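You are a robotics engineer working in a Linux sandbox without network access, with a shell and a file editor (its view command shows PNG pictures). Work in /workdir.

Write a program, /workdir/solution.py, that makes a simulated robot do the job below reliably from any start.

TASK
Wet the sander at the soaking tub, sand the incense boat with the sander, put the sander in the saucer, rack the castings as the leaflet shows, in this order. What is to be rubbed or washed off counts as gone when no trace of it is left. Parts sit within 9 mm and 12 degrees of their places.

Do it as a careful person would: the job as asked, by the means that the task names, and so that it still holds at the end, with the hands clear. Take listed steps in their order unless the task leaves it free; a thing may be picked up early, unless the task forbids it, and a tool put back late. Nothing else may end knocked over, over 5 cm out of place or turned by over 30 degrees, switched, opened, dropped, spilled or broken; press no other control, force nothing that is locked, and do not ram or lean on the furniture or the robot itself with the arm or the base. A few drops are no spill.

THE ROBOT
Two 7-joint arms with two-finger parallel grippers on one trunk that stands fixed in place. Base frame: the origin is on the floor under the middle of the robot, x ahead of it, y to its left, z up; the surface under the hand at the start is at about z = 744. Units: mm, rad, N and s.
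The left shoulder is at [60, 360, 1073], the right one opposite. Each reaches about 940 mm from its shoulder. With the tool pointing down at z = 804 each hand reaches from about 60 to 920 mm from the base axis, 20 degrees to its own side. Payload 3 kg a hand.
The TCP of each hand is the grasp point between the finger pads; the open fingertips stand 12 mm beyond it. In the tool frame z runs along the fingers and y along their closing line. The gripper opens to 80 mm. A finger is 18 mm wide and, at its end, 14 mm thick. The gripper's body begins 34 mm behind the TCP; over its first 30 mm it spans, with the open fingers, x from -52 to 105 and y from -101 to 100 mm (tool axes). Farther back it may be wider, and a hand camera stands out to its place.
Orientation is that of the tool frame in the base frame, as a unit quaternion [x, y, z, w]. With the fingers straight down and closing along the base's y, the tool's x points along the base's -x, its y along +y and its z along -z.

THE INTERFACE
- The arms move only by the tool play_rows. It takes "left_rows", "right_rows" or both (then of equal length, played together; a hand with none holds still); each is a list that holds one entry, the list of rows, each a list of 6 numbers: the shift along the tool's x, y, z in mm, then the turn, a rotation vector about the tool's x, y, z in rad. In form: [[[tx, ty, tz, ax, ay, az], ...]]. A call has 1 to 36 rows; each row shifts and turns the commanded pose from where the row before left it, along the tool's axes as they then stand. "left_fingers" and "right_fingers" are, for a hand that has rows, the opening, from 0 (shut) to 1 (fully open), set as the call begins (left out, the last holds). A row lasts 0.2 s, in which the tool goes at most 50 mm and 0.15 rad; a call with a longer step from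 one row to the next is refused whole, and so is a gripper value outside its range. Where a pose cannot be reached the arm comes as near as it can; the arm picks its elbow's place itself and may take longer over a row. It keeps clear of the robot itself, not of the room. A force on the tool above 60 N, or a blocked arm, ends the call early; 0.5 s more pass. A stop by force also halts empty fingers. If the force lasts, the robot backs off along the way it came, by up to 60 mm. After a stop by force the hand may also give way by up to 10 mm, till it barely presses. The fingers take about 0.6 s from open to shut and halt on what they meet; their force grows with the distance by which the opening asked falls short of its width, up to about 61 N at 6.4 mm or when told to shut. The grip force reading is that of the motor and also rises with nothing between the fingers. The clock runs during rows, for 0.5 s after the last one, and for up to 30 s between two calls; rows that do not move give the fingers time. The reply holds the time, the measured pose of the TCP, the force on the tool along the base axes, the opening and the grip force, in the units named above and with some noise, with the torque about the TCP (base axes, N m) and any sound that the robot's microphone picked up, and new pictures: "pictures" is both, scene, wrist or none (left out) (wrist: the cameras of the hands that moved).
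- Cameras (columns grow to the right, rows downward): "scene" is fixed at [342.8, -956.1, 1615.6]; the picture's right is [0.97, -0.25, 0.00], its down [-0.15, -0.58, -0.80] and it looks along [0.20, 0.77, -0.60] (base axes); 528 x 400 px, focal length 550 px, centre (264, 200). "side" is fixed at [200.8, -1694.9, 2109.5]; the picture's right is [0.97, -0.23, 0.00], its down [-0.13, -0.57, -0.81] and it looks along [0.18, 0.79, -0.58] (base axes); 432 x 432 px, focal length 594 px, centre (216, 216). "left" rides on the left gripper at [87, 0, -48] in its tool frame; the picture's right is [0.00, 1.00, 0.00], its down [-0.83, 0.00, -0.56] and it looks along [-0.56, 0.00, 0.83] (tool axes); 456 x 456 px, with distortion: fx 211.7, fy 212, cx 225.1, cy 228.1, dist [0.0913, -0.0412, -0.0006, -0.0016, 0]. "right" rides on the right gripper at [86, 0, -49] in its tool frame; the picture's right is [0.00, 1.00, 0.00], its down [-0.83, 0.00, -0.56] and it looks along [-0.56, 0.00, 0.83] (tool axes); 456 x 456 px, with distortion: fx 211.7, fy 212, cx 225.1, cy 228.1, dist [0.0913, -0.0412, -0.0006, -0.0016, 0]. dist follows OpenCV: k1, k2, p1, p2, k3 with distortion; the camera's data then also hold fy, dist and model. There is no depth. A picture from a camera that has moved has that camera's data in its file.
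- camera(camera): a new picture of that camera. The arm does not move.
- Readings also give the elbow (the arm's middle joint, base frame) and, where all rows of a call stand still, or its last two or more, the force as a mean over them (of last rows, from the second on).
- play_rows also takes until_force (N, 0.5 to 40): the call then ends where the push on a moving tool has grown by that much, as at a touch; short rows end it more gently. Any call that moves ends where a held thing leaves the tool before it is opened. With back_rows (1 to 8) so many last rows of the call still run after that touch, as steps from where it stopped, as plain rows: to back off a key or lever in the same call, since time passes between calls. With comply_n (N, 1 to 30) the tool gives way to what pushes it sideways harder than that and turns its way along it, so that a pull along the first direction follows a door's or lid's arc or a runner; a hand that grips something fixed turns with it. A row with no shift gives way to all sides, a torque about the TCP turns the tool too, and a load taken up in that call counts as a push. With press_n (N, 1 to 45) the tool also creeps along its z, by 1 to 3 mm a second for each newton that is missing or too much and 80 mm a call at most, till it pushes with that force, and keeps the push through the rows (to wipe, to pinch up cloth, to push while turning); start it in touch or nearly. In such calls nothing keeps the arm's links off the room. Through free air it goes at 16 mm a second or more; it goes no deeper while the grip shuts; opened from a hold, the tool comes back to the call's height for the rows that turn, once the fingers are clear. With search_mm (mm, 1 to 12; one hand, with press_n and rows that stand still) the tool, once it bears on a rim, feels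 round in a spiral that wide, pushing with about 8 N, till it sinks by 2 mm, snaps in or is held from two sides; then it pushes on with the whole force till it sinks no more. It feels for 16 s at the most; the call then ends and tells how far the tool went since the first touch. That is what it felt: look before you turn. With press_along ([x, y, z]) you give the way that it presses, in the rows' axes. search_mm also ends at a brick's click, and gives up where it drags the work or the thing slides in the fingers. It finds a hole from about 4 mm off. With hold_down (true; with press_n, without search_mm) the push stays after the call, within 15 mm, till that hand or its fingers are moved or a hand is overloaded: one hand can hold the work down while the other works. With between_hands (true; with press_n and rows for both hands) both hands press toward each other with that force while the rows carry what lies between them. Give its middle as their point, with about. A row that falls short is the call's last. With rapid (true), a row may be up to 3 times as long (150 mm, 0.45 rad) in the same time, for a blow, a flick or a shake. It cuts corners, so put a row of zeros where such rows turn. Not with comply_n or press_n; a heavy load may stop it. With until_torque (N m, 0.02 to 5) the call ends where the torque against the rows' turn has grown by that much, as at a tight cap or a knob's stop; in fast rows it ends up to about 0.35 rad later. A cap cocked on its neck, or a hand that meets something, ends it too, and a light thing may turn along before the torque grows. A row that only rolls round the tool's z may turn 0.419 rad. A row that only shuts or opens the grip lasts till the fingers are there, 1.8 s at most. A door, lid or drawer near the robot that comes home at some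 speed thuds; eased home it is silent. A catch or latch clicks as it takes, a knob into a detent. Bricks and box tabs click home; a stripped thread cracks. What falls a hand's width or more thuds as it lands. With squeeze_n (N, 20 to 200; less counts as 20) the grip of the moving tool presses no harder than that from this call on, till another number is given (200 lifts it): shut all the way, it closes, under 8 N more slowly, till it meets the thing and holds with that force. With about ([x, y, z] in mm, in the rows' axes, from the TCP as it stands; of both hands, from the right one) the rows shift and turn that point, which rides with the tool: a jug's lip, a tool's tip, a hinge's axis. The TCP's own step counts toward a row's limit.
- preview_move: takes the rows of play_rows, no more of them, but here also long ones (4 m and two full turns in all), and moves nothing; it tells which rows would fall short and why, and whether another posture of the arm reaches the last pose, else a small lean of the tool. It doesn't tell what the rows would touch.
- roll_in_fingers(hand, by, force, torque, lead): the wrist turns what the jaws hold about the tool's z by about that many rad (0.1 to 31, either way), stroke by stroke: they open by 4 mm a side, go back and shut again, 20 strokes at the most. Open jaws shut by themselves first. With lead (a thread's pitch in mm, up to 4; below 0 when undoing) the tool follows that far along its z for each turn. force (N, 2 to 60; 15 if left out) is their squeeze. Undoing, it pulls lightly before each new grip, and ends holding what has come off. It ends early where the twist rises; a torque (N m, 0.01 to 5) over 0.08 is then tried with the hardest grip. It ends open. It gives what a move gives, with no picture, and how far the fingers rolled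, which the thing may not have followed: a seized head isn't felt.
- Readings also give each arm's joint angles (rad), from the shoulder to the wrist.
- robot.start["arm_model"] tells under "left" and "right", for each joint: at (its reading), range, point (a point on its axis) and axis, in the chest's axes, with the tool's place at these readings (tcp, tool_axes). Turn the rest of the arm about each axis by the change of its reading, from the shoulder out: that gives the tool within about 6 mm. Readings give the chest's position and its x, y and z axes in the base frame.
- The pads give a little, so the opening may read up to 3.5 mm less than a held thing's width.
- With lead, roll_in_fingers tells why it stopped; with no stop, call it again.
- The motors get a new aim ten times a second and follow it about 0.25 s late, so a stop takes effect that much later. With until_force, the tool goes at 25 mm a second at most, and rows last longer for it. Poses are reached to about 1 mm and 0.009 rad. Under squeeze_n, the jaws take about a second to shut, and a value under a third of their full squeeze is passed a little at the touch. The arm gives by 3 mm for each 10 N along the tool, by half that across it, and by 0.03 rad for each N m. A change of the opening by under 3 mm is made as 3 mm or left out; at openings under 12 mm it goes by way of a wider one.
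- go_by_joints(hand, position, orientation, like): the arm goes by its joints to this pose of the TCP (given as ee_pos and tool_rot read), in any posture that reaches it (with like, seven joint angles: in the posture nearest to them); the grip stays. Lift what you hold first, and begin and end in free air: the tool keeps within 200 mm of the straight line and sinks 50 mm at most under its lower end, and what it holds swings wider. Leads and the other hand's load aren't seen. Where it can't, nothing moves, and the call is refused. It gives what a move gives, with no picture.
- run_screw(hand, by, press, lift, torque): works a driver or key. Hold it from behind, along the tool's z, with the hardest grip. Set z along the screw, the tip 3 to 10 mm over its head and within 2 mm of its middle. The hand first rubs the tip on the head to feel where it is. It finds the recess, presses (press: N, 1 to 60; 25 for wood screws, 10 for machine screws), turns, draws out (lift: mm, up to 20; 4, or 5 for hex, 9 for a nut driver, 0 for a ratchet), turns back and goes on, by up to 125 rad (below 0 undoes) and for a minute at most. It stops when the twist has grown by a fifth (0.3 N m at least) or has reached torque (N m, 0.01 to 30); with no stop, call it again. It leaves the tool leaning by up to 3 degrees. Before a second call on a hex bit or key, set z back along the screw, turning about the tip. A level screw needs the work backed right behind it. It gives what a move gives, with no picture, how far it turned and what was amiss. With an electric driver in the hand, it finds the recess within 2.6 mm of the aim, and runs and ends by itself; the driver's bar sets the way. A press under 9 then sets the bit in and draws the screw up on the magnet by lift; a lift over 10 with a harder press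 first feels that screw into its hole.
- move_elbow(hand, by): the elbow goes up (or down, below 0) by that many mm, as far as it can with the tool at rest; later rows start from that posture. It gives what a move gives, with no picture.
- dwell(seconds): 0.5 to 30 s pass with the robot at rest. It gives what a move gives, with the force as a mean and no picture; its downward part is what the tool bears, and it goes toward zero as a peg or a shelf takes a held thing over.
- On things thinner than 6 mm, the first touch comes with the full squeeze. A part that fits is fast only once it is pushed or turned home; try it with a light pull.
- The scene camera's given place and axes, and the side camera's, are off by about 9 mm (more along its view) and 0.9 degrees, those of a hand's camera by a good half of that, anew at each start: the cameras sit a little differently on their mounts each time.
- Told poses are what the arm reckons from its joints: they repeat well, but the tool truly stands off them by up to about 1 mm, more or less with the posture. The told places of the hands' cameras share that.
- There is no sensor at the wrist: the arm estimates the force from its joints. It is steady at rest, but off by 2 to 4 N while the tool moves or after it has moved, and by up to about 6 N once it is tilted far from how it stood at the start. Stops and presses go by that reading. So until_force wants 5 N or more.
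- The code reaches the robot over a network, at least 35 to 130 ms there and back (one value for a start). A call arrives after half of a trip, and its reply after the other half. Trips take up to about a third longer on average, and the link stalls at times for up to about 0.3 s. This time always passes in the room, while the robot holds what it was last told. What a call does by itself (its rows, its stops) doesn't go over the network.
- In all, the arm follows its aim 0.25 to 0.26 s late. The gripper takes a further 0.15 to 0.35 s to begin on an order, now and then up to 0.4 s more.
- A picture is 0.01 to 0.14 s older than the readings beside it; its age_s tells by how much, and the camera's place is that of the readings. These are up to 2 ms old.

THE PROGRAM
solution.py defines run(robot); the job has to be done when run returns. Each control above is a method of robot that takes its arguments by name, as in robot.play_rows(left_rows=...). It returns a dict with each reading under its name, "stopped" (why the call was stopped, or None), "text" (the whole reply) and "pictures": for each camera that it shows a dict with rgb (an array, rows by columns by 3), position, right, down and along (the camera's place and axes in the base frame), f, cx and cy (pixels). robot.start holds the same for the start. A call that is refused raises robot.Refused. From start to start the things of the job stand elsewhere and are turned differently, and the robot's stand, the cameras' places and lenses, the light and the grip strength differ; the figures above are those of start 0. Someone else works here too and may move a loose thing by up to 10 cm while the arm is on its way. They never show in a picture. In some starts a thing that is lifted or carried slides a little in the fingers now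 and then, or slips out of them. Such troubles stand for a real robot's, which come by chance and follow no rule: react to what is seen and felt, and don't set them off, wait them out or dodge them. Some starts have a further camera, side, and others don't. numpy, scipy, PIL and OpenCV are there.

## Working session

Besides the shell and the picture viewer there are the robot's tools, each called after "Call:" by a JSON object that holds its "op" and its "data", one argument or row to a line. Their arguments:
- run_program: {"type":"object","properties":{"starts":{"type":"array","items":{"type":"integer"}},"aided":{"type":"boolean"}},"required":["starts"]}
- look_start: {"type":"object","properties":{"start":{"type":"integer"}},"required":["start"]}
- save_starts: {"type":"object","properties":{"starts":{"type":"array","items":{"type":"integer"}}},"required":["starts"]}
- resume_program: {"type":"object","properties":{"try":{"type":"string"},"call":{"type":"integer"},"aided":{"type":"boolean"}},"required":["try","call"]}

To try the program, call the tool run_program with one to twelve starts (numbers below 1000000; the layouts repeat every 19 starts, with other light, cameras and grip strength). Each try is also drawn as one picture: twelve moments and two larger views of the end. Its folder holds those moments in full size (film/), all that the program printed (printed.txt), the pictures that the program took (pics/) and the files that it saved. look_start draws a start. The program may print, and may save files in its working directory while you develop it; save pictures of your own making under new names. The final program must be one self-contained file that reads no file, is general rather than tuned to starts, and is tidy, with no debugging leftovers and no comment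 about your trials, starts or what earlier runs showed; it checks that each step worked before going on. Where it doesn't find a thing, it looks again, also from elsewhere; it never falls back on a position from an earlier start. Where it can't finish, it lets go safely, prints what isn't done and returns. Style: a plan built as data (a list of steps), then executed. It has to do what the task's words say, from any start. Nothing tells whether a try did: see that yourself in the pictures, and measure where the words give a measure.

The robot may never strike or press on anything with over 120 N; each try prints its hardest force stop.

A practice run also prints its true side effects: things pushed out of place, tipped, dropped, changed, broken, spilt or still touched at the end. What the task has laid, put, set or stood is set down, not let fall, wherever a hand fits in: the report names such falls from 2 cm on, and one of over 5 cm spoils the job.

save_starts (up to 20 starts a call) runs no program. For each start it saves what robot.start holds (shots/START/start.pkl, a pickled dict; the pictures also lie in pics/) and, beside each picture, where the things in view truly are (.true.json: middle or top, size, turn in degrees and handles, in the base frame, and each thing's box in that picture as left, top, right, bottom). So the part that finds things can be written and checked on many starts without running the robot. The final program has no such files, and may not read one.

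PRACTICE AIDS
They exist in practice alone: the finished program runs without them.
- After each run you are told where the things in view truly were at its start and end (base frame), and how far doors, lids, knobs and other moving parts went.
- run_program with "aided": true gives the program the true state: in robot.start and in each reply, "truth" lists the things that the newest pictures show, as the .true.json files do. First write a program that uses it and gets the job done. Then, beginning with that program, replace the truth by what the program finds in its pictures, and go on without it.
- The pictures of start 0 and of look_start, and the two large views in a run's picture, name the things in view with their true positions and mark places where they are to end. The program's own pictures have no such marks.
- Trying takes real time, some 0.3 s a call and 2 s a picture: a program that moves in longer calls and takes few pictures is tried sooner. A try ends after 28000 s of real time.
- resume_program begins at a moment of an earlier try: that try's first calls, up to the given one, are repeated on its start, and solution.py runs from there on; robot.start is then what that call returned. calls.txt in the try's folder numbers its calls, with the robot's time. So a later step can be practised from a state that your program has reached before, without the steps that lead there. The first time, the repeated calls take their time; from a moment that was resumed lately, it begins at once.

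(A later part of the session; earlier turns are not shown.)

```bash
cd /workdir; cat src/a_head.py src/b_shapes.py src/c_vision.py
```

```text
"""Wet-sand the incense boat, put the sander away and rack the castings.

The hand cameras are calibrated on the spot and every thing is located by fitting its outline
to their pictures.  Grasps and paths are chosen against a height map of what was found.
Lengths are in mm, angles in rad; a pose is a 4 x 4 matrix in the base frame.
"""
import copy
import functools
import itertools
import math
from collections import namedtuple

import cv2
import numpy as np
from scipy.ndimage import gaussian_filter1d
from scipy.optimize import least_squares
from scipy.spatial import ConvexHull
from scipy.spatial.transform import Rotation

PI = math.pi
DEG = PI / 180
UP = np.array([0.0, 0.0, 1.0])
HANDS = ("left", "right")


class Setback(Exception):
    """Something did not go as planned; the step looks again and starts over."""


# ---------------------------------------------------------------- poses

def pose(x=0.0, y=0.0, z=0.0, yaw=0.0):
    c, s = math.cos(yaw), math.sin(yaw)
    return np.array([[c, -s, 0, x], [s, c, 0, y], [0, 0, 1, z], [0, 0, 0, 1.0]])


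def turned(rx=0.0, ry=0.0, rz=0.0):
    out = np.eye(4)
    out[:3, :3] = cv2.Rodrigues(np.array([rx, ry, rz], float))[0]
    return out


def inverse(frame):
    return np.linalg.inv(frame)


def apply(frame, points):
    return points @ np.swapaxes(frame[..., :3, :3], -1, -2) + frame[..., None, :3, 3]


def raised(frame, by):
    return pose(z=by) @ frame


def nudged(frame, step):
    """The pose shifted by step[:3] and turned about its own origin by step[3:]."""
    out = turned(*step[3:]) @ frame
    out[:3, 3] = frame[:3, 3] + step[:3]
    return out


def yaw_of(frame):
    return math.atan2(frame[1, 0] - frame[0, 1], frame[0, 0] + frame[1, 1])


def tilt_of(frame):
    return math.acos(np.clip(frame[2, 2], -1, 1))


def wrap(angle, period=2 * PI):
    return (angle + period / 2) % period - period / 2


def unit(vectors):
    return vectors / (np.linalg.norm(vectors, axis=-1, keepdims=True) + 1e-12)


def apart(a, b):
    """Distance and angle between two poses."""
    angle = math.acos(np.clip(((a[:3, :3] * b[:3, :3]).sum() - 1) / 2, -1, 1))
    return float(np.linalg.norm(a[:3, 3] - b[:3, 3])), angle


# ---------------------------------------------------------------- shapes

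# How the inside of an outline differs from its outside: lighter, redder, yellower.
LIGHT, DARK, ANY = (1.0, 0.0, 0.0), (-1.0, 0.0, 0.0), (0.0, 0.0, 0.0)
RED, YELLOW, BLUE, SLATE = (0.0, 0.6, 0.15), (0.0, 0.15, 0.45), (0.0, -0.25, -0.3), (-0.3, -1.2, -0.6)

Solid = namedtuple("Solid", "points planes cue")
Loop = namedtuple("Loop", "points normal cue")
Shape = namedtuple("Shape", "solids loops symmetry height")


def disc(radius, z, x=0.0, y=0.0, sides=24, stretch=1.0):
    a = PI / 2 + np.arange(sides) * 2 * PI / sides
    return np.c_[x + radius * np.cos(a), y + stretch * radius * np.sin(a), np.full(sides, z)]


def oblong(length, width, z, cut=0.0, x=0.0, y=0.0):
    a, b = length / 2, width / 2
    half = [(a, b - cut), (a - cut, b), (cut - a, b), (-a, b - cut)] if cut else [(a, b), (-a, b)]
    return np.array([(x + s * u, y + s * v, z) for s in (1, -1) for u, v in half])


def stadium(reach, radius, z):
    a = np.linspace(-PI / 2, PI / 2, 11)
    end = np.c_[reach + radius * np.cos(a), radius * np.sin(a), np.full(len(a), z)]
    return np.vstack([end, end * [-1, -1, 1]])


def solid(cue, *outlines):
    """The convex body around some outlines."""
    points = np.vstack(outlines)
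    return Solid(points, np.unique(ConvexHull(points).equations.round(3), axis=0), cue)


def loop(cue, points):
    """A flat outline, seen from the side from which it runs anticlockwise."""
    return Loop(points, unit(np.cross(points, np.roll(points, -1, 0)).sum(0)), cue)


def pot(outline, height, symmetry):
    """A pot that stands mouth down; outline(inset, z) is its cross-section."""
    body = solid(LIGHT, outline(0, 0), outline(0, height - 2), outline(1.5, height))
    loops = [loop(LIGHT, outline(1, height)), loop(LIGHT, outline(0, 0)[::-1]), loop(DARK, outline(6, 0)[::-1])]
    return Shape([body], loops, symmetry, height)


def on_leaflet(points):
    return apply(pose(0, -95, 2) @ turned(rx=62 * DEG) @ pose(0, 148.5), points)


TUB_RADIUS, TUB_FLOOR, WATER = 151, 4, 32
DECK, RIBS, POCKET_FLOOR, SAUCER_FLOOR = 16, 18, 13, 3.5
POCKET = (-45.5, -42)
PEGS = [(-88, 47, 72), (88, 47, 72), (0, 47, 48), (88, -42, 58)]
BOAT_REACH, BOAT_RADIUS = 37, 28

SHAPES = {
    "tub": Shape([solid(BLUE, disc(118, 0, sides=48), disc(TUB_RADIUS, 79, sides=48), disc(151, 81, sides=48))],
                 [loop(ANY, disc(143, 79, sides=48))], 0, 83),
    "saucer": Shape([solid(RED, oblong(116, 76, 0, 12), oblong(116, 76, 16, 12))],
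                    [loop(DARK, oblong(107, 67, 16, 9.5))], 2, 16),
    "drainer": Shape(
        [solid(SLATE, oblong(260, 175, 0, 8), oblong(260, 175, DECK, 8))]
        + [solid(YELLOW, disc(13, DECK, x, y, 16), disc(13, top - 13, x, y, 16), disc(6, top, x, y, 16))
           for x, y, top in PEGS],
        [loop(DARK, oblong(238, 5.5, DECK, y=y)) for y in (28, 66)]
        + [loop(DARK, oblong(5.5, 70, DECK, x=x, y=-42)) for x in (69, 107)]
        + [loop(DARK, oblong(137, 63, DECK, 17, *POCKET))], 1, 72),
    "leaflet": Shape([solid(LIGHT, on_leaflet(oblong(420, 297, 0)), on_leaflet(oblong(420, 297, -2)))],
                     [loop(DARK, on_leaflet(oblong(134, 90, 0, 4, 126, -82)))], 1, 265),
    "sander": Shape(
        [solid(DARK, oblong(69, 41.5, 0, 1), oblong(69, 41.5, 9, 1), oblong(66.5, 39.5, 37, 2), oblong(64, 35, 40, 2))],
        [loop(LIGHT, np.array([(-8, -8.5, 40), (-8, 8.7, 40), (-11.7, 8.7, 40), (-19.3, -2, 40), (-19.3, -5, 40),
                               (-12, -5, 40), (-12, -8.5, 40)]))]
        + [loop(LIGHT, disc(6.2, 40, x, 0, 12, 1.46)) for x in (0.4, 13.5)], 1, 40),
    "boat": Shape([solid(ANY, stadium(BOAT_REACH, 27.5, 0), stadium(BOAT_REACH, 28.4, 19))],
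                  [loop(LIGHT, stadium(BOAT_REACH, 28.4, 19)), loop(DARK, stadium(BOAT_REACH, 22.2, 20)),
                   loop(LIGHT, disc(12.5, 19.5, BOAT_REACH, sides=20)),
                   loop(DARK, disc(6.8, 19.5, BOAT_REACH, sides=14))], 1, 20),
    "taper pot": pot(lambda inset, z: disc(25 - inset, z), 68, 0),
    "cube pot": pot(lambda inset, z: oblong(48 - 2 * inset, 48 - 2 * inset, z, 3.5), 44, 4),
    "six-sided pot": pot(lambda inset, z: disc((25 - inset) / math.cos(PI / 6), z, sides=6), 54, 6),
}
SHAPES["second taper pot"] = SHAPES["taper pot"]
POTS = ("taper pot", "second taper pot", "cube pot", "six-sided pot")
CARRIED = ("sander", "boat") + POTS
FIXTURES = ("tub", "leaflet", "drainer", "saucer")


def middle(name, frame):
    return frame[:3, 3] + frame[:3, 2] * SHAPES[name].height / 2


def resting(name, *quarter_turns):
    """The pose in which a thing, tipped about x and y, lies on the plane z = 0 with its middle over the origin."""
    frame = turned(*np.multiply(quarter_turns, PI / 2)) @ pose(z=-SHAPES[name].height / 2)
    return raised(frame, -apply(frame, SHAPES[name].solids[0].points)[:, 2].min())


TIPPED = {"sander": [(1, 0), (-1, 0), (2, 0), (0, 1), (0, -1)], **dict.fromkeys(POTS, [(0, 1), (0, 2)])}
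RESTS = {name: [pose()] + [resting(name, *way) for way in TIPPED.get(name, [])] for name in SHAPES}
AFLOAT = {"sander": [raised(resting("sander", way, 0), 10) for way in (0.5, 1.5)]}


@functools.lru_cache
def outline_points(name):
    """Points around the foot and the top of a thing."""
    corners = SHAPES[name].solids[0].points
    return np.vstack([corners, (corners + np.roll(corners, 1, 0)) / 2, corners * [0, 1, 1]])


def block(xs, ys, zs):
    return np.array(list(itertools.product(xs, ys, zs)), float)


def finger_parts(opening):
    """Corner points of the fingers' convex parts, in the tool frame."""
    w = opening / 2
    parts = [block((-9, 9), (w, w + 14.5), (12, -7)),
             np.vstack([block((-9, 9), (w + 4, w + 15), (-7,)), block((-10.5, 10.5), (w + 8, w + 26), (-24,))]),
             block((-10.5, 10.5), (w + 2, w + 26), (-24, -34))]
    return parts + [part * [1, -1, 1] for part in parts]


BACK_BOX_X, BACK_BOX_Z = 53, 47
HAND_PARTS = [
    np.vstack([block((-19, 19), (-96, 96), (-34,)), block((-27, 27), (-104, 104), (-100,))]),
    block((-BACK_BOX_X, -20), (-17, 17), (-BACK_BOX_Z, -83)),
    apply(pose(95, 0, -61) @ turned(ry=-34 * DEG), block((-14, 14), (-14, 14), (14, -14))),
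    apply(pose(55, 0, -82) @ turned(ry=-22 * DEG), block((-32, 32), (-6, 6), (6, -6))),
    block((-44, 44), (-90, 90), (-105, -150)),
]


# ---------------------------------------------------------------- pictures

class View:
    """One picture of a hand camera.  `mount` is the camera's error (mm, mrad), shared by its views."""

    def __init__(self, picture, mount, tool, opening):
        self.rgb, self.mount, self.tool, self.opening = picture["rgb"], mount, tool, opening
        self.told = np.eye(4)
        self.told[:3] = np.array([picture[k] for k in ("right", "down", "along", "position")], float).T
        self.focal = np.array([picture["f"], picture.get("fy", picture["f"])])
        self.centre = np.array([picture["cx"], picture["cy"]])
        self.dist = np.array(picture.get("dist", np.zeros(5)), float)
        r, g, b = np.log(cv2.GaussianBlur(self.rgb.astype(np.float32), (0, 0), 0.7) + 20).transpose(2, 0, 1)
        self.colour = np.dstack([0.3 * r + 0.55 * g + 0.15 * b, r - g, (r + g) / 2 - b])
        self.open = np.zeros(self.rgb.shape[:2], np.uint8)
        self.remasked()

    def remasked(self):
        """Masks the hand itself, as the camera on its present mount sees it."""
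        self.open[4:-4, 4:-4] = 1
        palm = block((-19, 19), (-55, 55), (-34, -45))
        self.cover([apply(self.tool, part) for part in finger_parts(self.opening) + [palm]])
        return self

    def camera(self):
        return self.told @ pose(*self.mount[:3]) @ turned(*self.mount[3:] / 1000)

    def to_pixels(self, local):
        xy = np.clip(local[..., :2] / np.maximum(local[..., 2:], 1.0), -1.35, 1.35)
        x, y = xy[..., 0], xy[..., 1]
        k1, k2, p1, p2, k3 = self.dist
        r2 = np.minimum(x * x + y * y, 2.6)
        gain = 1 + r2 * (k1 + r2 * (k2 + r2 * k3))
        bent = np.stack([x * gain + 2 * p1 * x * y + p2 * (r2 + 2 * x * x),
                         y * gain + 2 * p2 * x * y + p1 * (r2 + 2 * y * y)], -1)
        return bent * self.focal + self.centre

    def project(self, points):
        return self.to_pixels(apply(inverse(self.camera()), points))

    def directions(self, pixels):
        """Unit rays through some pixels, in the camera's frame."""
        matrix = np.array([[self.focal[0], 0, self.centre[0]], [0, self.focal[1], self.centre[1]], [0, 0, 1]])
        flat = cv2.undistortPoints(pixels[:, None].astype(float), matrix, self.dist)[:, 0]
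        return unit(np.c_[flat, np.ones(len(flat))])

    def cover(self, parts):
        """Ignores the pixels behind these convex parts."""
        for points in parts:
            outline = cv2.convexHull(self.project(points).round().astype(np.int32))
            cv2.fillConvexPoly(self.open, outline, 0)
            cv2.polylines(self.open, [outline], True, 0, 7)

    def shows(self, pixels):
        columns, rows = np.moveaxis(pixels.round().astype(int), -1, 0)
        return self.open[rows.clip(0, self.open.shape[0] - 1), columns.clip(0, self.open.shape[1] - 1)] > 0

    def sample(self, pixels):
        return cv2.remap(self.colour, pixels.astype(np.float32), None, cv2.INTER_LINEAR,
                         borderMode=cv2.BORDER_REPLICATE)


def mount_from_features(views):
    """The mount error that best explains the features which one camera's views have in common."""
    sift = cv2.SIFT_create(contrastThreshold=0.015)
    found = []
    for view in views:
        keys, codes = sift.detectAndCompute(cv2.cvtColor(view.rgb, cv2.COLOR_RGB2GRAY), view.open)
        if len(keys) > 1:
            found.append((view, view.directions(np.array([k.pt for k in keys]) - 0.25), codes))
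    pairs = [(a.told, b.told, rays_a[m.queryIdx], rays_b[m.trainIdx])
             for (a, rays_a, codes_a), (b, rays_b, codes_b) in itertools.combinations(found, 2)
             for m, second in cv2.BFMatcher().knnMatch(codes_a, codes_b, k=2)
             if m.distance < 0.75 * second.distance and rays_a[m.queryIdx] @ rays_b[m.trainIdx] < 0.9995]
    if len(pairs) < 30:
        raise Setback("too few features to calibrate a hand camera")
    told_a, told_b, rays_a, rays_b = map(np.array, zip(*pairs))

    def misses(mount):
        error = pose(*mount[:3]) @ turned(*mount[3:] / 1000)
        a, b = told_a @ error, told_b @ error
        r, s = np.einsum("nij,nj->ni", a[:, :3, :3], rays_a), np.einsum("nij,nj->ni", b[:, :3, :3], rays_b)
        m, n = np.cross(b[:, :3, 3] - a[:, :3, 3], r), np.cross(b[:, :3, 3] - a[:, :3, 3], s)
        pixels = views[0].focal[0] * (m * s).sum(1) / np.sqrt((m * m).sum(1) + (n * n).sum(1) + 1e-9)
        return np.r_[pixels, mount / 40]

    def settled(start):
        rough = least_squares(misses, start, loss="cauchy", f_scale=1.5)
        return least_squares(misses, rough.x, loss="cauchy", f_scale=0.5)

    return min(map(settled, np.vstack([8 * np.eye(6), -8 * np.eye(6)])), key=lambda result: result.cost).x


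# ---------------------------------------------------------------- outlines in pictures

Edges = namedtuple("Edges", "points along cues")
Match = namedtuple("Match", "view points cues normals pixels offsets strengths share")


def edges_of(shape, frame, eye, spacing):
    """Points on the outlines that show from `eye`; seen from there, the inside is on their left."""
    outlines = []
    for body in shape.solids:
        points = apply(frame, body.points)
        ahead = unit(points.mean(0) - eye)
        right = unit(np.cross(ahead, [0.6, 0.8, 0.01]))
        flat = (points - eye) @ np.c_[right, np.cross(right, ahead)] / np.maximum((points - eye) @ ahead, 1)[:, None]
        order = cv2.convexHull((flat / np.abs(flat).max()).astype(np.float32), returnPoints=False)[:, 0]
        outlines.append((points[order], body.cue))
    for ring in shape.loops:
        points = apply(frame, ring.points)
        if frame[:3, :3] @ ring.normal @ unit(eye - points.mean(0)) > 0.15:
            outlines.append((points, ring.cue))
    parts = []
    for points, cue in outlines:
        sides = np.roll(points, -1, 0) - points
        ends = np.r_[0, np.cumsum(np.linalg.norm(sides, axis=1))]
        count = max(8, int(ends[-1] / spacing))
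        at = np.interp((np.arange(count) + 0.5) * ends[-1] / count, ends, np.arange(len(ends)))
        side = at.astype(int)
        parts.append((points[side] + (at - side)[:, None] * sides[side], unit(sides[side]), np.tile(cue, (count, 1))))
    return Edges(*map(np.vstack, zip(*parts)))


def span_of(shape):
    return float(np.linalg.norm(np.ptp(shape.solids[0].points, axis=0)))


def hidden(points, eye, screens):
    """Which points lie behind one of the (solid, pose) screens."""
    out = np.zeros(len(points), bool)
    for body, frame in screens:
        local = apply(inverse(frame), np.vstack([points, eye])) @ body.planes[:, :3].T + body.planes[:, 3] + 0.8
        start, change = local[:-1], local[-1] - local[:-1]
        cross = -start / np.where(np.abs(change) < 1e-6, 1e-6, change)
        enter = np.where(change < 0, cross, 0).max(1).clip(0, None)
        out |= enter < np.where(change >= 0, cross, 1).min(1).clip(None, 1)
    return out


def contrast(slopes, cues):
    """How strongly colour slopes (last axis) speak for edges with these cues."""
    signed = (slopes * cues).sum(-1)
    plain = np.sqrt(slopes[..., 0] ** 2 + 0.3 * (slopes[..., 1] ** 2 + slopes[..., 2] ** 2))
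    grey = (cues[..., 1] == 0) & (cues[..., 2] == 0)
    return np.maximum(signed, plain * np.where(grey, np.where(cues[..., 0] == 0, 1.0, 0.2), 0.0))


def match_edges(view, shape, frame, slack, hide=None):
    """Looks up to `slack` mm to both sides of the outline for the edges in the picture."""
    eye = view.camera()[:3, 3]
    edges = edges_of(shape, frame, eye, np.clip(span_of(shape) / 35, 3, 12))
    pixels = view.project(edges.points)
    seen = view.shows(pixels)
    if len(shape.solids) > 1:
        seen &= ~hidden(edges.points, eye, [(body, frame) for body in shape.solids[1:]])
    if hide is not None:
        seen &= ~hide(edges.points, eye)
    if seen.sum() < 6:
        return None
    points, along, cues, pixels = edges.points[seen], edges.along[seen], edges.cues[seen], pixels[seen]
    tangents = unit(view.project(points + along) - pixels)
    normals = np.c_[tangents[:, 1], -tangents[:, 0]]
    window = np.maximum(slack * view.focal[0] / np.linalg.norm(points - eye, axis=1), 1.5)[:, None]
    steps = np.arange(-math.ceil(window.max()) - 2, math.ceil(window.max()) + 2.1, 0.5)
    lines = pixels[:, None] + steps[:, None] * normals[:, None]
    before, on, after = (view.sample(lines + side * tangents[:, None]) for side in (-1.5, 0, 1.5))
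    profile = (before + on + after) / 3
    strength = contrast(profile[:, 2:] - profile[:, :-2], cues[:, None])
    sideways = (after - before)[:, 1:-1] / 3
    straight = strength > 1.5 * np.maximum(contrast(sideways, cues[:, None]), contrast(-sideways, cues[:, None]))
    left, mid, right = strength[:, :-2], strength[:, 1:-1], strength[:, 2:]
    offsets = steps[2:-2] + 0.25 * (right - left) / np.maximum(2 * mid - left - right, 1e-6)
    sure = mid ** 2 / (mid ** 2 + 0.02 ** 2) * ((mid >= left) & (mid > right) & straight[:, 1:-1])
    merit = sure * mid ** 0.3 * np.exp(-(steps[2:-2] / window) ** 2) * (np.abs(steps[2:-2]) <= window + 0.5)
    rows, best = np.arange(len(points)), merit.argmax(1)
    strengths = sure[rows, best] * (merit[rows, best] > 0)
    offsets = np.where(strengths > 0, offsets[rows, best], 0)
    return Match(view, points, cues, normals, pixels, offsets, strengths, seen.mean())


def matches_in(views, shape, frame, slack, hide):
    return list(filter(None, (match_edges(view, shape, frame, slack, hide) for view in views)))


def pull_of(match, slack):
    """For each matched point: pixels across its edge per mm of shift, and a robust weight."""
    slopes = np.stack([((match.view.project(match.points + 0.1 * axis) - match.pixels) * match.normals).sum(1) / 0.1
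                       for axis in np.eye(3)], 1)
    scale = np.maximum(0.4 * slack * np.linalg.norm(slopes, axis=1), 0.7)
    return slopes, match.strengths / (1 + (match.offsets / scale) ** 2) / (1 + 0.25 * (slopes ** 2).sum(1))


def hits(match):
    """For each point of an outline, from 0 to 1: whether it lies on an edge in the picture."""
    per_mm = match.view.focal[0] / np.linalg.norm(match.points - match.view.told[:3, 3], axis=1)
    return match.strengths * np.exp(-(match.offsets / np.maximum(1.5, 1.5 * per_mm)) ** 4)


def agreement(matches):
    """Share of the outline's points that lie on an edge in the pictures."""
    if not matches or max(match.share for match in matches) < 0.2:
        return 0.0
    return float(np.concatenate([*map(hits, matches), np.zeros(4)]).mean())


def marks_seen(matches, shape):
    """The same for a pot's mouth or the sander's print alone; middling where these face away."""
    marks = [hits(match)[match.cues @ shape.solids[0].cue < 0] for match in matches]
    return float(np.concatenate([*marks, np.full(10, 0.4)]).mean())


SLACKS = (6, 4, 3, 2, 1.5)
FLAT = np.diag([30, 30, 0, 0, 0, 0.5])
LOOSE = np.diag([30, 30, 30, 0.5, 0.5, 0.5])


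def fit(views, shape, frame, freedom=FLAT, slacks=SLACKS, hide=None):
    """Draws a pose onto the edges in the views.  The columns of `freedom` are the ways it may move."""
    gone = np.zeros(freedom.shape[1])
    for slack in slacks:
        normal, pull = np.eye(len(gone)), -gone
        for match in matches_in(views, shape, frame, slack, hide):
            slopes, weights = pull_of(match, slack)
            rows = np.c_[slopes, np.cross(match.points - frame[:3, 3], slopes)] @ freedom
            normal, pull = normal + rows.T * weights @ rows, pull + rows.T @ (weights * match.offsets)
        step = np.linalg.solve(normal, pull)
        gone, frame = gone + step, nudged(frame, freedom @ step)
    return frame, agreement(matches_in(views, shape, frame, 1.5, hide))


def scan(view, shape, rest, low, high, count):
    """The likeliest poses of a thing that rests like `rest`, at any turn, between two corners."""
    span = span_of(shape)
    cell = 2.0 if span < 200 else 3.0 if span < 400 else 5.0
    pad = int(span / 2 / cell) + 20
    columns, rows = (int(n) for n in (np.subtract(high, low) / (2 * cell)) + 1)
    xs, ys = np.meshgrid(low[0] + cell * np.arange(-pad, 2 * columns + pad),
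                         low[1] + cell * np.arange(-pad, 2 * rows + pad))
    planes, maps = {}, {}

    def evidence(level, cue, sector):
        if level not in planes:
            pixels = view.project(np.dstack([xs, ys, np.full(xs.shape, rest[2, 3] + level * 2 * cell)]))
            flat = cv2.GaussianBlur(view.sample(pixels), (0, 0), 0.6)
            planes[level] = (cv2.Sobel(flat, -1, 1, 0) / 8, cv2.Sobel(flat, -1, 0, 1) / 8, view.shows(pixels))
        if (level, cue) not in maps:
            weights = np.float32(cue if any(cue) else LIGHT)
            dx, dy = planes[level][0] @ weights, planes[level][1] @ weights
            size = np.sqrt(dx * dx + dy * dy + 0.015 ** 2)
            maps[level, cue] = (dx / size, dy / size)
        if (level, cue, sector) not in maps:
            dx, dy = maps[level, cue]
            facing = dx * math.cos(sector * PI / 12) + dy * math.sin(sector * PI / 12)
            facing = np.square(np.square(np.maximum(facing, 0) if any(cue) else facing))
            maps[level, cue, sector] = np.where(planes[level][2], cv2.dilate((facing * 100).astype(np.uint8), None), 35)
        return maps[level, cue, sector]

    upright = rest[2, 2] > 0.99
    period = 2 * PI / max(shape.symmetry, 1) if upright else 2 * PI
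    yaws = [0.0] if upright and not shape.symmetry else np.arange(0, period, 5 * cell / span)
    edges = edges_of(shape, rest, rest[:3, 3] + 1500 * UP, span / 14)
    levels = np.round((edges.points[:, 2] - rest[2, 3]) / (2 * cell)).astype(int)
    best, best_yaw = np.zeros((rows, columns), np.uint16), np.zeros((rows, columns))
    for yaw in yaws:
        cells = np.round(apply(pose(yaw=yaw), edges.points)[:, :2] / cell).astype(int) + pad
        sectors = np.round((np.arctan2(edges.along[:, 1], edges.along[:, 0]) + yaw + PI / 2) * 12 / PI).astype(int)
        total = np.zeros((rows, columns), np.uint16)
        for (i, j), level, cue, sector in zip(cells, levels, edges.cues.tolist(), sectors % 24):
            total += evidence(level, tuple(cue), sector)[j:j + 2 * rows:2, i:i + 2 * columns:2]
        best_yaw[total > best] = yaw
        best = np.maximum(best, total)
    found = []
    for _ in range(count):
        j, i = np.unravel_index(best.argmax(), best.shape)
        found.append(pose(low[0] + 2 * cell * i, low[1] + 2 * cell * j, 0, best_yaw[j, i]) @ rest)
        cv2.circle(best, (int(i), int(j)), 3, 0, -1)
    return found


def adjust(views, places, hiders, slack):
    """One joint step for the camera mounts, the things' places and the height that they share."""
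    mounts = list({id(view.mount): view.mount for view in views}.values())
    size = 6 * len(mounts) + 3 * len(places) + 1
    normal, pull = np.eye(size) * 0.2, np.zeros(size)
    for view, (k, (name, frame)) in itertools.product(views, enumerate(places.items())):
        match = match_edges(view, SHAPES[name], frame, slack, hiders[name])
        if match is None or match.strengths.mean() < 0.4:
            continue
        slopes, weights = pull_of(match, slack)
        camera = view.camera()
        m, t = 6 * [mount is view.mount for mount in mounts].index(True), 6 * len(mounts) + 3 * k
        rows = np.zeros((len(slopes), size))
        rows[:, m:m + 3] = -slopes @ view.told[:3, :3]
        rows[:, m + 3:m + 6] = -np.cross(match.points - camera[:3, 3], slopes) @ camera[:3, :3] / 1000
        rows[:, t:t + 2], rows[:, -1] = slopes[:, :2], slopes[:, 2]
        rows[:, t + 2] = np.cross(match.points - frame[:3, 3], slopes)[:, 2] / 100
        normal, pull = normal + rows.T * weights @ rows, pull + rows.T @ (weights * match.offsets)
    step = np.linalg.solve(normal, pull)
    for m, mount in enumerate(mounts):
        mount += step[6 * m:6 * m + 6]
    for name, (dx, dy, turn) in zip(list(places), step[6 * len(mounts):-1].reshape(-1, 3)):
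        places[name] = nudged(places[name], np.array([dx, dy, step[-1], 0, 0, turn / 100]))
    return step[-1]
```

```bash
cd /workdir; cat src/d_arms.py src/e_grasps.py src/f_bench.py
```

```text
# ---------------------------------------------------------------- arms

SIDE = {"left": 1, "right": -1}
OTHER = {"left": "right", "right": "left"}
SHOULDERS = {hand: np.array([60.0, 360.0 * SIDE[hand], 1073.0]) for hand in HANDS}
ARM_LENGTH, WRIST_BEHIND, WRIST_ASIDE, WRIST_SKIN = 719, 207, 88, 25
ROLL_MIDDLE, ROLL_RANGE = PI / 4, 2.86
EASY_JOINTS = [0, -0.9, 0, 2.7, 0, 1.35, 0]
DOWN = np.diag([-1.0, 1.0, -1.0, 1.0])
STILL = [0.0] * 6
WIDE_OPEN = 80


def pointing(x, y, z, heading=0.0, lean=0.0):
    """A tool pose with the fingers down; the camera looks along `heading` and the hand leans that way."""
    return pose(x, y, z, heading) @ DOWN @ turned(ry=lean)


def bearing(hand, point):
    return math.atan2(point[1] - SHOULDERS[hand][1], point[0] - SHOULDERS[hand][0])


def penalty(margin, least, scale):
    """A cost that grows as a margin shrinks and is endless below the least one."""
    return np.where(margin > least, scale / (np.maximum(margin - least, 0) + scale / 6), np.inf)


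def posture(hand, tools):
    """For tool poses: how far the wrist is from the shoulder, and how far it is rolled from its middle."""
    x, y, z = np.einsum("...ij,...i->j...", tools[..., :3, :3], SHOULDERS[hand] - tools[..., :3, 3])
    return (np.hypot(np.hypot(x, y) - WRIST_ASIDE, z + WRIST_BEHIND),
            np.abs(wrap(np.arctan2(y, x) + SIDE[hand] * ROLL_MIDDLE)))


def wrist_points(hand, tools):
    """For tool poses: points a little above the underside of the wrist and of the forearm's end."""
    axis = tools[..., :3, 2]
    behind = tools[..., :3, 3] - WRIST_BEHIND * axis
    onward = unit(SHOULDERS[hand] - behind)
    hinge = unit(np.cross(axis, onward))
    joint = behind + WRIST_ASIDE * np.cross(hinge, axis)
    return np.stack([behind] + [joint + a * hinge + b * onward for a in (-60, 0, 60) for b in (0, 50, 100)], -2) - 35 * UP


def strain(hand, tools):
    """How near these tool poses are to the limits of the arm's reach and of its wrist's roll."""
    stretch, roll = posture(hand, tools)
    return penalty(ARM_LENGTH - stretch, 8, 20) + penalty(ROLL_RANGE - roll, 0.35, 0.4)


def within_reach(hand, tool):
    """The pose, drawn toward the shoulder if the arm is too short for it."""
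    for _ in range(2):
        excess = max(posture(hand, tool)[0] + 6 - ARM_LENGTH, 0)
        tool = pose(*excess * unit(SHOULDERS[hand][:2] - tool[:2, 3])) @ tool
    return tool


def course(hand, start, end, pace):
    """The poses of a straight move, one for each row; the wrist rolls the way that its range allows."""
    def state(tool):
        middle = bearing(hand, tool[:3, 3]) - SIDE[hand] * ROLL_MIDDLE
        heading = middle + wrap(yaw_of(tool @ DOWN) - middle)
        return np.r_[tool[:3, 3], heading, cv2.Rodrigues((pose(yaw=-heading) @ tool @ DOWN)[:3, :3])[0][:, 0]]

    a, b = state(start), state(end)
    count = math.ceil(max(np.linalg.norm((b - a)[:3]) / pace, np.linalg.norm((b - a)[3:]) / 0.12, 1))
    between = np.linspace(a, b, count + 1)[1:-1]
    return [within_reach(hand, pose(*s[:4]) @ turned(*s[4:]) @ DOWN) for s in between] + [end]


class Arms:
    """The robot's controls in terms of tool poses."""

    def __init__(self, robot):
        self.robot, self.readings = robot, robot.start
        self.mounts = {hand: np.zeros(6) for hand in HANDS}

    def tool(self, hand):
        frame = pose(*self.readings[hand + "_ee_pos"])
        frame[:3, :3] = Rotation.from_quat(self.readings[hand + "_tool_rot"]).as_matrix()
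        return frame

    def opening(self, hand):
        return self.readings[hand + "_gripper_width"]

    def play(self, hand, rows, **options):
        """Plays rows and tells why they were stopped, if they were."""
        for first in range(0, len(rows), 36):
            self.readings = self.robot.play_rows(**{hand + "_rows": [rows[first:first + 36]]}, **options)
            if self.readings["stopped"]:
                break
        return self.readings["stopped"]

    def follow(self, hand, tools, **options):
        steps = [inverse(a) @ b for a, b in zip([self.tool(hand)] + tools, tools)]
        rows = [np.r_[step[:3, 3], cv2.Rodrigues(step[:3, :3])[0][:, 0]].tolist() for step in steps]
        return self.play(hand, rows, **options)

    def move(self, hand, *waypoints, pace=35):
        """Goes through free air and comes to rest."""
        tools = []
        for start, end in zip((self.tool(hand),) + waypoints, waypoints):
            tools += course(hand, start, end, min(pace, 20) if end[2, 3] < start[2, 3] - 5 else pace) + [end]
        stopped = self.follow(hand, tools)
        distance, angle = apart(self.tool(hand), waypoints[-1])
        if stopped or distance > 15 or angle > 0.1:
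            raise Setback(f"the {hand} hand fell short: {stopped or 'out of reach'}")

    def feel(self, hand, target, pace=5):
        """Goes slowly and tells whether the hand met something; a true touch comes twice at one place."""
        for _ in range(4):
            before = self.tool(hand)
            stopped = self.follow(hand, course(hand, before, target, pace), until_force=6)
            if stopped and ("left the tool" in stopped or "blocked" in stopped):
                raise Setback(f"the {hand} hand fell short: {stopped}")
            if not stopped or apart(before, self.tool(hand))[0] < 2:
                break
        return bool(stopped)

    def pressing(self, hand, force):
        """The options for rows that press straight down."""
        return {"press_n": force, "press_along": (-UP @ self.tool(hand)[:3, :3]).tolist()}

    def rub(self, hand, stroke, force):
        """Presses down and goes to and fro a few times, from where the hand is and back there."""
        rows = [np.r_[way * stroke @ self.tool(hand)[:3, :3] / 2, 0, 0, 0].tolist() for way in (1, 1, 0, -1, -1, 0)]
        stopped = self.play(hand, rows * 6, **self.pressing(hand, force))
        if stopped or "out of reach" in self.readings["text"]:
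            raise Setback(f"the strokes were cut short: {stopped or 'out of reach'}")

    def lift_elbow(self, hand):
        """Brings the elbow back up if it has swung out to one side."""
        tool = self.tool(hand)
        wrist = tool[:3, 3] - WRIST_BEHIND * tool[:3, 2] - SHOULDERS[hand]
        elbow = self.readings[hand + "_elbow"] - SHOULDERS[hand]
        if unit(np.cross(wrist, elbow)) @ unit(np.cross(wrist, UP)) < math.cos(0.3):
            self.readings = self.robot.move_elbow(hand=hand, by=300)

    def unwind(self, hand):
        """Changes the arm's posture, in free air, if its upper joints have wound up against each other."""
        if abs(self.readings[hand + "_joint angles"][2]) > 1:
            self.readings = self.robot.go_by_joints(hand=hand, position=self.readings[hand + "_ee_pos"],
                                                    orientation=self.readings[hand + "_tool_rot"], like=EASY_JOINTS)

    def fingers(self, hand, opening):
        self.play(hand, [STILL] * 4, **{hand + "_fingers": min(opening / WIDE_OPEN, 1.0)})

    def view(self, hand):
        picture = self.robot.camera(camera=hand)["pictures"][hand]
        return View(picture, self.mounts[hand], self.tool(hand), self.opening(hand))


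# ---------------------------------------------------------------- grasps

# `tool` is the tool's pose in the thing's frame; `risk` is the cost of each mm that it is carried so.
Grasp = namedtuple("Grasp", "tool width cost risk")
LEANS = np.array([0, -10, 10, -20, 20, -30, 30]) * DEG
STEEPEST_LEAN = 61 * DEG
FINGER_ROOM = 15


def grasp(x, y, z, heading, lean, width, cost=0.0, risk=0.0):
    return Grasp(pointing(x, y, z, heading, lean), width, cost, risk)


def spun(chosen, yaw):
    return chosen._replace(tool=pose(yaw=yaw) @ chosen.tool)


def around(count):
    return np.arange(count) * 2 * PI / count


def variants(frame, count):
    return [frame @ pose(yaw=yaw) for yaw in around(count)]


def all_round(name, heading, width, depths):
    """Grasps from all round one closing line, by which a thing that has tipped over is stood up again."""
    centre, grasps = pose(0, 0, SHAPES[name].height / 2, heading), []
    core = apply(inverse(centre), SHAPES[name].solids[0].points).max(0) - depths
    for quarter, lean in itertools.product(around(4), np.array([0, 15, 30, 37, 45, 53, 60, 75]) * DEG):
        tool = pointing(0, 0, 0, 0, quarter + lean)
        tool[:3, 3] = core * (-3 * tool[:3, 2]).clip(-1, 1)
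        grasps.append(Grasp(centre @ tool, width, 2, 0.03))
    return grasps


def pot_grasps(name, width, lying_width):
    """A pot is taken by its top, however it lies; the less deep, the less far it should be carried."""
    upright, lying, inverted = RESTS[name]
    height = SHAPES[name].height
    tops = [(upright, height, PI / 2, width, 0), (inverted, height, PI / 2, width, 0),
            (lying, width, PI / 2, height, 3), (lying, width, -PI / 2, height, 3)]
    if name == "cube pot":
        tops += [(lying, width, 0, width, 0), (lying, width, PI, width, 0)]
    depths = [(3, 1, 0), (-3, 3, 0.04), (-5.5, 8, 0.1), (9, 0.4, 0), (14, 0, 0)]
    return all_round(name, 0, lying_width, (21, 0, 12)) + [
        Grasp(inverse(rest) @ pointing(0, 0, top - depth, heading, lean), span, cost + by_the_lip, risk)
        for rest, top, heading, span, by_the_lip in tops for lean in LEANS[:5]
        for depth, cost, risk in (depths[:3] if by_the_lip else depths)]


GRASPS = {
    "sander": [grasp(x, 0, 33, heading, lean, width, cost) for lean in LEANS
               for x, heading, width, cost in ((0, 0, 41, 0), (-23, 0, 41, 2), (23, 0, 41, 2), (0, PI / 2, 68, 3))]
    + all_round("sander", 0, 41, (14, 0, 12)) + all_round("sander", PI / 2, 68, (12, 0, 12)),
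    "boat": [grasp(x, 0, 21 + 7 * abs(lean), heading, lean, 2 * BOAT_RADIUS, (x / 22) ** 2)
             for x in (0, -22, 22, -37, 37) for heading in around(2) for lean in LEANS]
    + [grasp(-BOAT_REACH - 25 * math.cos(a), -25 * math.sin(a), 23 + 7 * abs(lean), a + turn, lean, 6.5, 5, 0.02)
       for a in (0, -PI / 6, PI / 6, -PI / 3, PI / 3) for turn in (PI / 2, -PI / 2) for lean in LEANS[:3]],
    "taper pot": pot_grasps("taper pot", 50, 50),
    "second taper pot": pot_grasps("taper pot", 50, 50),
    "cube pot": pot_grasps("cube pot", 48, 48),
    "six-sided pot": pot_grasps("six-sided pot", 50, 57),
}
TOUCHES = [grasp(0, 0, 8, heading, lean, -FINGER_ROOM) for heading in around(12) for lean in LEANS[:3]]
# How many ways round a thing can be turned that come to the same, for a grasp or in its seat.
WAYS = {name: SHAPES[name].symmetry or 16 for name in CARRIED} | {"sander": 2}

# At the sanding station x runs along the boat, from the hand that holds it to the hand that sands.
# The hands lean apart to make room for their wrists.  All through a stroke the sander's face spans
# the boat from its middle to beyond its end, so that no edge of the sander can catch on the rim.
HOLDS = [grasp(-40, 0, 18, 0, -lean * DEG, 2 * BOAT_RADIUS, cost) for lean, cost in ((26, 0), (20, 4))]
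SANDING_GRASPS = [grasp(11, 0, 31, PI, -lean * DEG, 41, cost) for lean, cost in ((20, 0), (14, 0.7), (7, 5))]
STROKE_NEAR, STROKE_FAR, STROKE_SIDE = 31, 49, 12


def skin(part):
    """Points all over a part with eight corners, sparser toward the wrist."""
    grid = part.reshape(2, 2, 2, 3)
    spacing = 9 + 0.002 * part[:, 2].max() ** 2
    for _ in range(3):
        grid = np.linspace(grid[0], grid[1], 2 + int(np.abs(grid[1] - grid[0]).max() / spacing), axis=2)
    outer = np.ones(grid.shape[:3], bool)
    outer[1:-1, 1:-1, 1:-1] = False
    return grid[outer]


HAND_POINTS = np.vstack([skin(part) for part in HAND_PARTS])


@functools.lru_cache
def finger_points(opening):
    return np.vstack(finger_parts(min(opening, WIDE_OPEN)))


# ---------------------------------------------------------------- the bench

Leg = namedtuple("Leg", "hand grasp target")
Station = namedtuple("Station", "hand frame hold sanding")
LEAFLET_ROOM = solid(ANY, on_leaflet(oblong(424, 301, 2)), block((-212, 212), (110,), (0, 267)))
WALL_BEHIND_LEAFLET = 100
HOLLOW = {"tub": (9, 0.37), "saucer": (6, 0.0)}
FLOORS = {"tub": TUB_FLOOR, "saucer": SAUCER_FLOOR, "drainer": RIBS}
LEG_COST = 4
WORK_AREA = (np.array([280.0, -700.0]), np.array([1150.0, 600.0]))


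def standing_box(points):
    """The upright box with rounded corners around some points: its top's pose, half sizes and radius."""
    flat = cv2.convexHull(points[:, :2].astype(np.float32))
    middle, sizes, angle = cv2.minAreaRect(flat)
    radius = min(math.sqrt(max(sizes[0] * sizes[1] - cv2.contourArea(flat), 0) / (4 - PI)), min(sizes) / 2)
    return pose(*middle, points[:, 2].max(), angle * DEG), np.array(sizes) / 2, radius


class Bench:
    """What is known of the things on the bench, and what room they leave."""

    def __init__(self):
        self.level = 744.0
        self.places = {}
        self.border = None
        self.mishaps = []

    def mark_border(self):
        """The bench top is known to be there under the things and between them."""
        self.border = ConvexHull(np.vstack([apply(frame, SHAPES[name].solids[0].points)[:, :2]
                                            for name, frame in self.places.items()]))

    def area(self):
        return (self.border.min_bound - 30, self.border.max_bound + 30) if self.border else WORK_AREA

    def supposing(self, name, frame=None):
        """The bench as it would be with a thing somewhere else, or without it."""
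        other = copy.copy(self)
        other.places = {key: place for key, place in {**self.places, name: frame}.items() if place is not None}
        return other

    def beyond(self, points):
        return (points[..., :2] @ self.border.equations[:, :2].T + self.border.equations[:, 2]).max(-1)

    def under(self, point):
        """The thing that bears whatever stands at a point, if any, and the height at which it does."""
        for name, floor in FLOORS.items():
            if name in self.places:
                x, y, _ = apply(inverse(self.places[name]), point[None])[0]
                outline = cv2.convexHull(SHAPES[name].solids[0].points[:, :2].astype(np.float32))
                if cv2.pointPolygonTest(outline, (x, y), False) > 0:
                    pocketed = name == "drainer" and math.dist((x, y), POCKET) < 5
                    return name, self.level + (POCKET_FLOOR if pocketed else floor)
        return None, self.level

    def room(self, *ignored):
        """A function that gives the least gap between sets of points and the things."""
        boxes = [(*standing_box(apply(frame, body.points)), HOLLOW.get(name)) for name, frame in self.places.items()
                 if name not in ignored + ("leaflet",) for body in SHAPES[name].solids]

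        def gap(points):
            flat = points.reshape(-1, 3).astype(np.float32)
            least = np.full(len(flat), 60, np.float32)
            for top, half, radius, hollow in boxes:
                near = np.flatnonzero((flat[:, 2] < top[2, 3] + 60) & (np.abs(flat[:, 1] - top[1, 3]) < half.sum() + 60))
                x, y, z = apply(inverse(top), flat[near]).T
                x, y = np.abs(x) - half[0] + radius, np.abs(y) - half[1] + radius
                aside = np.hypot(x.clip(0), y.clip(0)) + np.maximum(x, y).clip(None, 0) - radius
                if hollow:
                    aside = np.maximum(aside, -aside - hollow[0] + hollow[1] * z.clip(None, 0))
                distance = np.hypot(aside.clip(0), z.clip(0)) + np.maximum(aside, z).clip(None, 0)
                least[near] = np.minimum(least[near], distance)
            if "leaflet" in self.places:
                local = apply(inverse(self.places["leaflet"]), flat)
                sheet = (LEAFLET_ROOM.planes[:, :3] @ local.T + LEAFLET_ROOM.planes[:, 3:]).max(0)
                least = np.minimum(least, np.minimum(sheet - 3, WALL_BEHIND_LEAFLET - local[:, 1]))
            return least.reshape(points.shape[:-1]).min(-1)
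        return gap

    def costs(self, frames, grasps, *ignored):
        """For each pose of a thing, each hand and each grasp: how awkward it is to hold it so."""
        gap, tools = self.room(*ignored), np.array([g.tool for g in grasps])
        bodies = apply(tools, HAND_POINTS)
        fingers = apply(tools, np.array([finger_points(g.width + FINGER_ROOM) for g in grasps]))
        out = np.array([[strain(hand, frame @ tools) for hand in HANDS] for frame in frames])
        for frame, cost in zip(frames, out):
            lean = np.arccos((-tools[:, :3, 2] @ frame[2, :3]).clip(-1, 1))
            cost += np.where((lean < STEEPEST_LEAN) & (np.abs(tools[:, :3, 1] @ frame[2, :3]) < 0.37), 1.25 * lean, np.inf)
            for hand, tool in self.mishaps:
                cost[HANDS.index(hand)] += 5 * (np.abs(frame @ tools - tool)[:, :2] < [0.2, 0.2, 0.2, 15]).all((1, 2))
            able = np.isfinite(cost).any(0)
            if able.any():
                body = apply(frame, bodies[able])
                clear = np.minimum(gap(body), body[..., 2].min(-1) - self.level)
                unseen = (self.beyond(body[:, HAND_POINTS[:, 2] > -160][:, ::7]).max(-1) - 25).clip(0) / 40
                cost[:, able] += penalty(clear, 2, 15) + penalty(gap(apply(frame, fingers[able])), 1, 5) + unseen
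                wrists = np.array([wrist_points(hand, frame @ tools[able]) for hand in HANDS])
                cost[:, able] += penalty(np.minimum(gap(wrists), wrists[..., 2].min(-1) - self.level), WRIST_SKIN + 8, 5)
        return out

    def handling(self, name, frames, grasps):
        """The same for a thing turned whichever way round is best, and that turn."""
        turns = around(WAYS[name])
        costs = self.costs(frames, [spun(g, turn) for g in grasps for turn in turns], name)
        costs = costs.reshape(len(frames), len(HANDS), len(grasps), -1)
        return costs.min(-1), turns[costs.argmin(-1)]

    def free_spots(self, count, spacing, name, *ignored):
        """Points on the bench top with room for a thing, the roomiest first."""
        points = block(*(np.arange(a, b, 10) for a, b in zip(self.border.min_bound, self.border.max_bound)),
                       [self.level])
        gap = self.room(name, *ignored)
        ring = disc(SHAPES[name].solids[0].points[:, 1].max(), 0, sides=12)
        roomy = np.minimum(gap(points[:, None] + ring), -2 * self.beyond(points[:, None] + ring).max(-1) + 20)
        roomy[np.linalg.norm(points - self.places["tub"][:3, 3], axis=1) < TUB_RADIUS] = 0
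        spots = []
        while len(spots) < count and roomy.max() > 12:
            spots.append(points[roomy.argmax()])
            roomy[np.linalg.norm(points - spots[-1], axis=1) < spacing] = 0
        return spots

    def crowding(self, frames, name, *ignored):
        """The cost of leaving a thing at each of these poses."""
        points = apply(np.array(frames), outline_points(name))
        return penalty(self.room(name, *ignored)(points), 6, 12) + penalty(-self.beyond(points).max(-1), -10, 5)

    def stopovers(self, name, tipped=False):
        """Poses where a thing can be left in order to take it anew."""
        spots = self.free_spots(20, 45, name)
        if name in POTS:
            spots += list(apply(self.places["tub"], block((-30, 0, 30), (-30, 0, 30), [TUB_FLOOR])))
        lies = [pose(yaw=yaw / WAYS[name]) for yaw in around(max(12 // WAYS[name], 1))]
        if tipped:
            lies += [pose(yaw=yaw) @ rest for rest in RESTS[name][1:3] for yaw in around(8)]
        frames = [pose(*spot) @ lie for spot in spots for lie in lies]
        return list(itertools.compress(frames, self.crowding(frames, name) < np.inf)) if frames else []

    def route(self, name, goals, hands, begun=None):
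        """The next leg of the easiest way to one of the goals, if there is one.

        A thing that is already held has `begun` a leg, whose target is where it is now.
        """
        grasps = GRASPS[name] + ([begun.grasp] if begun else [])
        fee = np.array([[g.cost if hand in hands else np.inf for g in grasps] for hand in HANDS], float)
        risks = np.array([g.risk for g in grasps])
        if begun:
            start, first, first_turns = begun.target, np.full(fee.shape, np.inf), np.zeros(fee.shape)
            first[HANDS.index(begun.hand), -1], fee[:, -1] = 0, np.inf
        else:
            start = self.places[name]
            (first,), (first_turns,) = self.handling(name, [start], grasps)
            first += fee
        others = self.room(name, *FIXTURES)
        goals = [goal for goal in goals if others(apply(goal, outline_points(name))) > 3]
        if not goals or first.min() == np.inf:
            return None

        def best(frames, onward, turns):
            ways = np.linalg.norm(np.array(frames)[:, :2, 3] - start[:2, 3], axis=1)[:, None, None]
            total = first + onward + ways * (risks + 0.001)
            at, hand, chosen = np.unravel_index(total.argmin(), total.shape)
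            turn = first_turns[hand, chosen]
            target = frames[at] @ pose(yaw=turns[at, hand, chosen] - turn)
            return total.min(), Leg(HANDS[hand], spun(grasps[chosen], turn), target)

        at_goals, goal_turns = self.handling(name, goals, grasps)
        cost, leg = best(goals, at_goals, goal_turns)
        for tipped, bearable in ((False, 2.5 * LEG_COST), (True, 10 * LEG_COST)):
            if cost > bearable and at_goals.min() < np.inf and (stops := self.stopovers(name, tipped)):
                (at_stops, stop_turns), at_end = self.handling(name, stops, grasps), at_goals.min(0)
                stay = self.crowding(stops, name) + LEG_COST
                for _ in range(4):
                    onward = at_stops + (stay + (at_stops + fee + 300 * risks + at_end).min((1, 2)))[:, None, None]
                    at_end = np.minimum(at_end, onward.min(0))
                cost, leg = best(goals + stops, np.r_[at_goals, onward], np.r_[goal_turns, stop_turns])
        return leg if cost < np.inf else None

    def dragging(self, name, hands):
        """How a thing can be drawn by its top to where it has more room: the hand, its pose and the shift."""
        frame, gap = self.places[name], self.room(name)
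        outline = apply(frame, outline_points(name))
        top = pose(*middle(name, frame)[:2], outline[:, 2].max())
        shifts = [pose(*step) for step in np.vstack([disc(20, 0), disc(40, 0)]) if gap(outline + step / 2) > 0]
        if not shifts:
            return None
        costs = self.costs([top] + [shift @ top for shift in shifts], TOUCHES, name)[:, list(map(HANDS.index, hands))]
        total = costs[0] + costs[1:] + 5 * self.crowding([shift @ frame for shift in shifts], name)[:, None, None]
        at, hand, touch = np.unravel_index(total.argmin(), total.shape)
        return (hands[hand], top @ TOUCHES[touch].tool, shifts[at]) if total.min() < np.inf else None

    def station_costs(self, frames, sander_hand, holds, sandings):
        """For each pose of the boat, each hold on it and each grasp of the sander: how awkward the work is."""
        sands, ignored = HANDS.index(sander_hand), ("boat", "sander")
        corners = [[frame @ pose(x, y, SHAPES["boat"].height) for frame in frames]
                   for x in (STROKE_NEAR, STROKE_FAR) for y in (STROKE_SIDE, -STROKE_SIDE)]
        holding = self.costs(frames, holds, *ignored)[:, 1 - sands] + [g.cost for g in holds]
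        sanding = np.max([self.costs(each, sandings, *ignored)[:, sands] for each in corners], axis=0)
        gaps = self.room(*ignored)(apply(np.array(corners), outline_points("sander"))).min(0)
        across = np.array([frame[1, 0] * SIDE[sander_hand] for frame in frames])
        lying = penalty(gaps, 2, 5) + penalty(across, 0.4, 0.5) + self.crowding(frames, *ignored)
        return holding[:, :, None] + sanding[:, None] + [g.cost for g in sandings] + lying[:, None, None]

    def dips(self):
        """The poses of the sander with its face under the water."""
        return variants(raised(self.places["tub"], WATER - 10), 24)

    def stations(self, hands, sandings):
        """Where the boat could lie for one of these hands to sand it while the other holds it, best first."""
        spots, options = self.free_spots(90, 22, "boat", "sander"), []
        for hand in hands:
            frames = [pose(*spot, SIDE[hand] * PI / 2 + turn * DEG) for spot in spots for turn in range(-60, 61, 15)]
            frames = [frame for frame, cost in zip(frames, self.crowding(frames, "boat", "sander")) if cost < np.inf]
            fetching = self.costs(self.dips(), sandings, "sander").min(0)[HANDS.index(hand)]
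            if "sander" in self.places:
                taking = self.costs(variants(self.places["sander"], 2), sandings, "sander").min(0)
                fetching += taking[HANDS.index(hand)].clip(0, 2.5 * LEG_COST)
            if frames and fetching.min() < np.inf:
                in_the_way = (self.crowding(frames, "boat") - self.crowding(frames, "boat", "sander")).clip(0, 2)
                total = self.station_costs(frames, hand, HOLDS, sandings) + in_the_way[:, None, None] + fetching
                options += [(total[i, j, k], Station(hand, frames[i], HOLDS[j], sandings[k]))
                            for i, j, k in np.argwhere(total < np.inf)]
        return [station for _, station in sorted(options, key=lambda option: option[0])]
```

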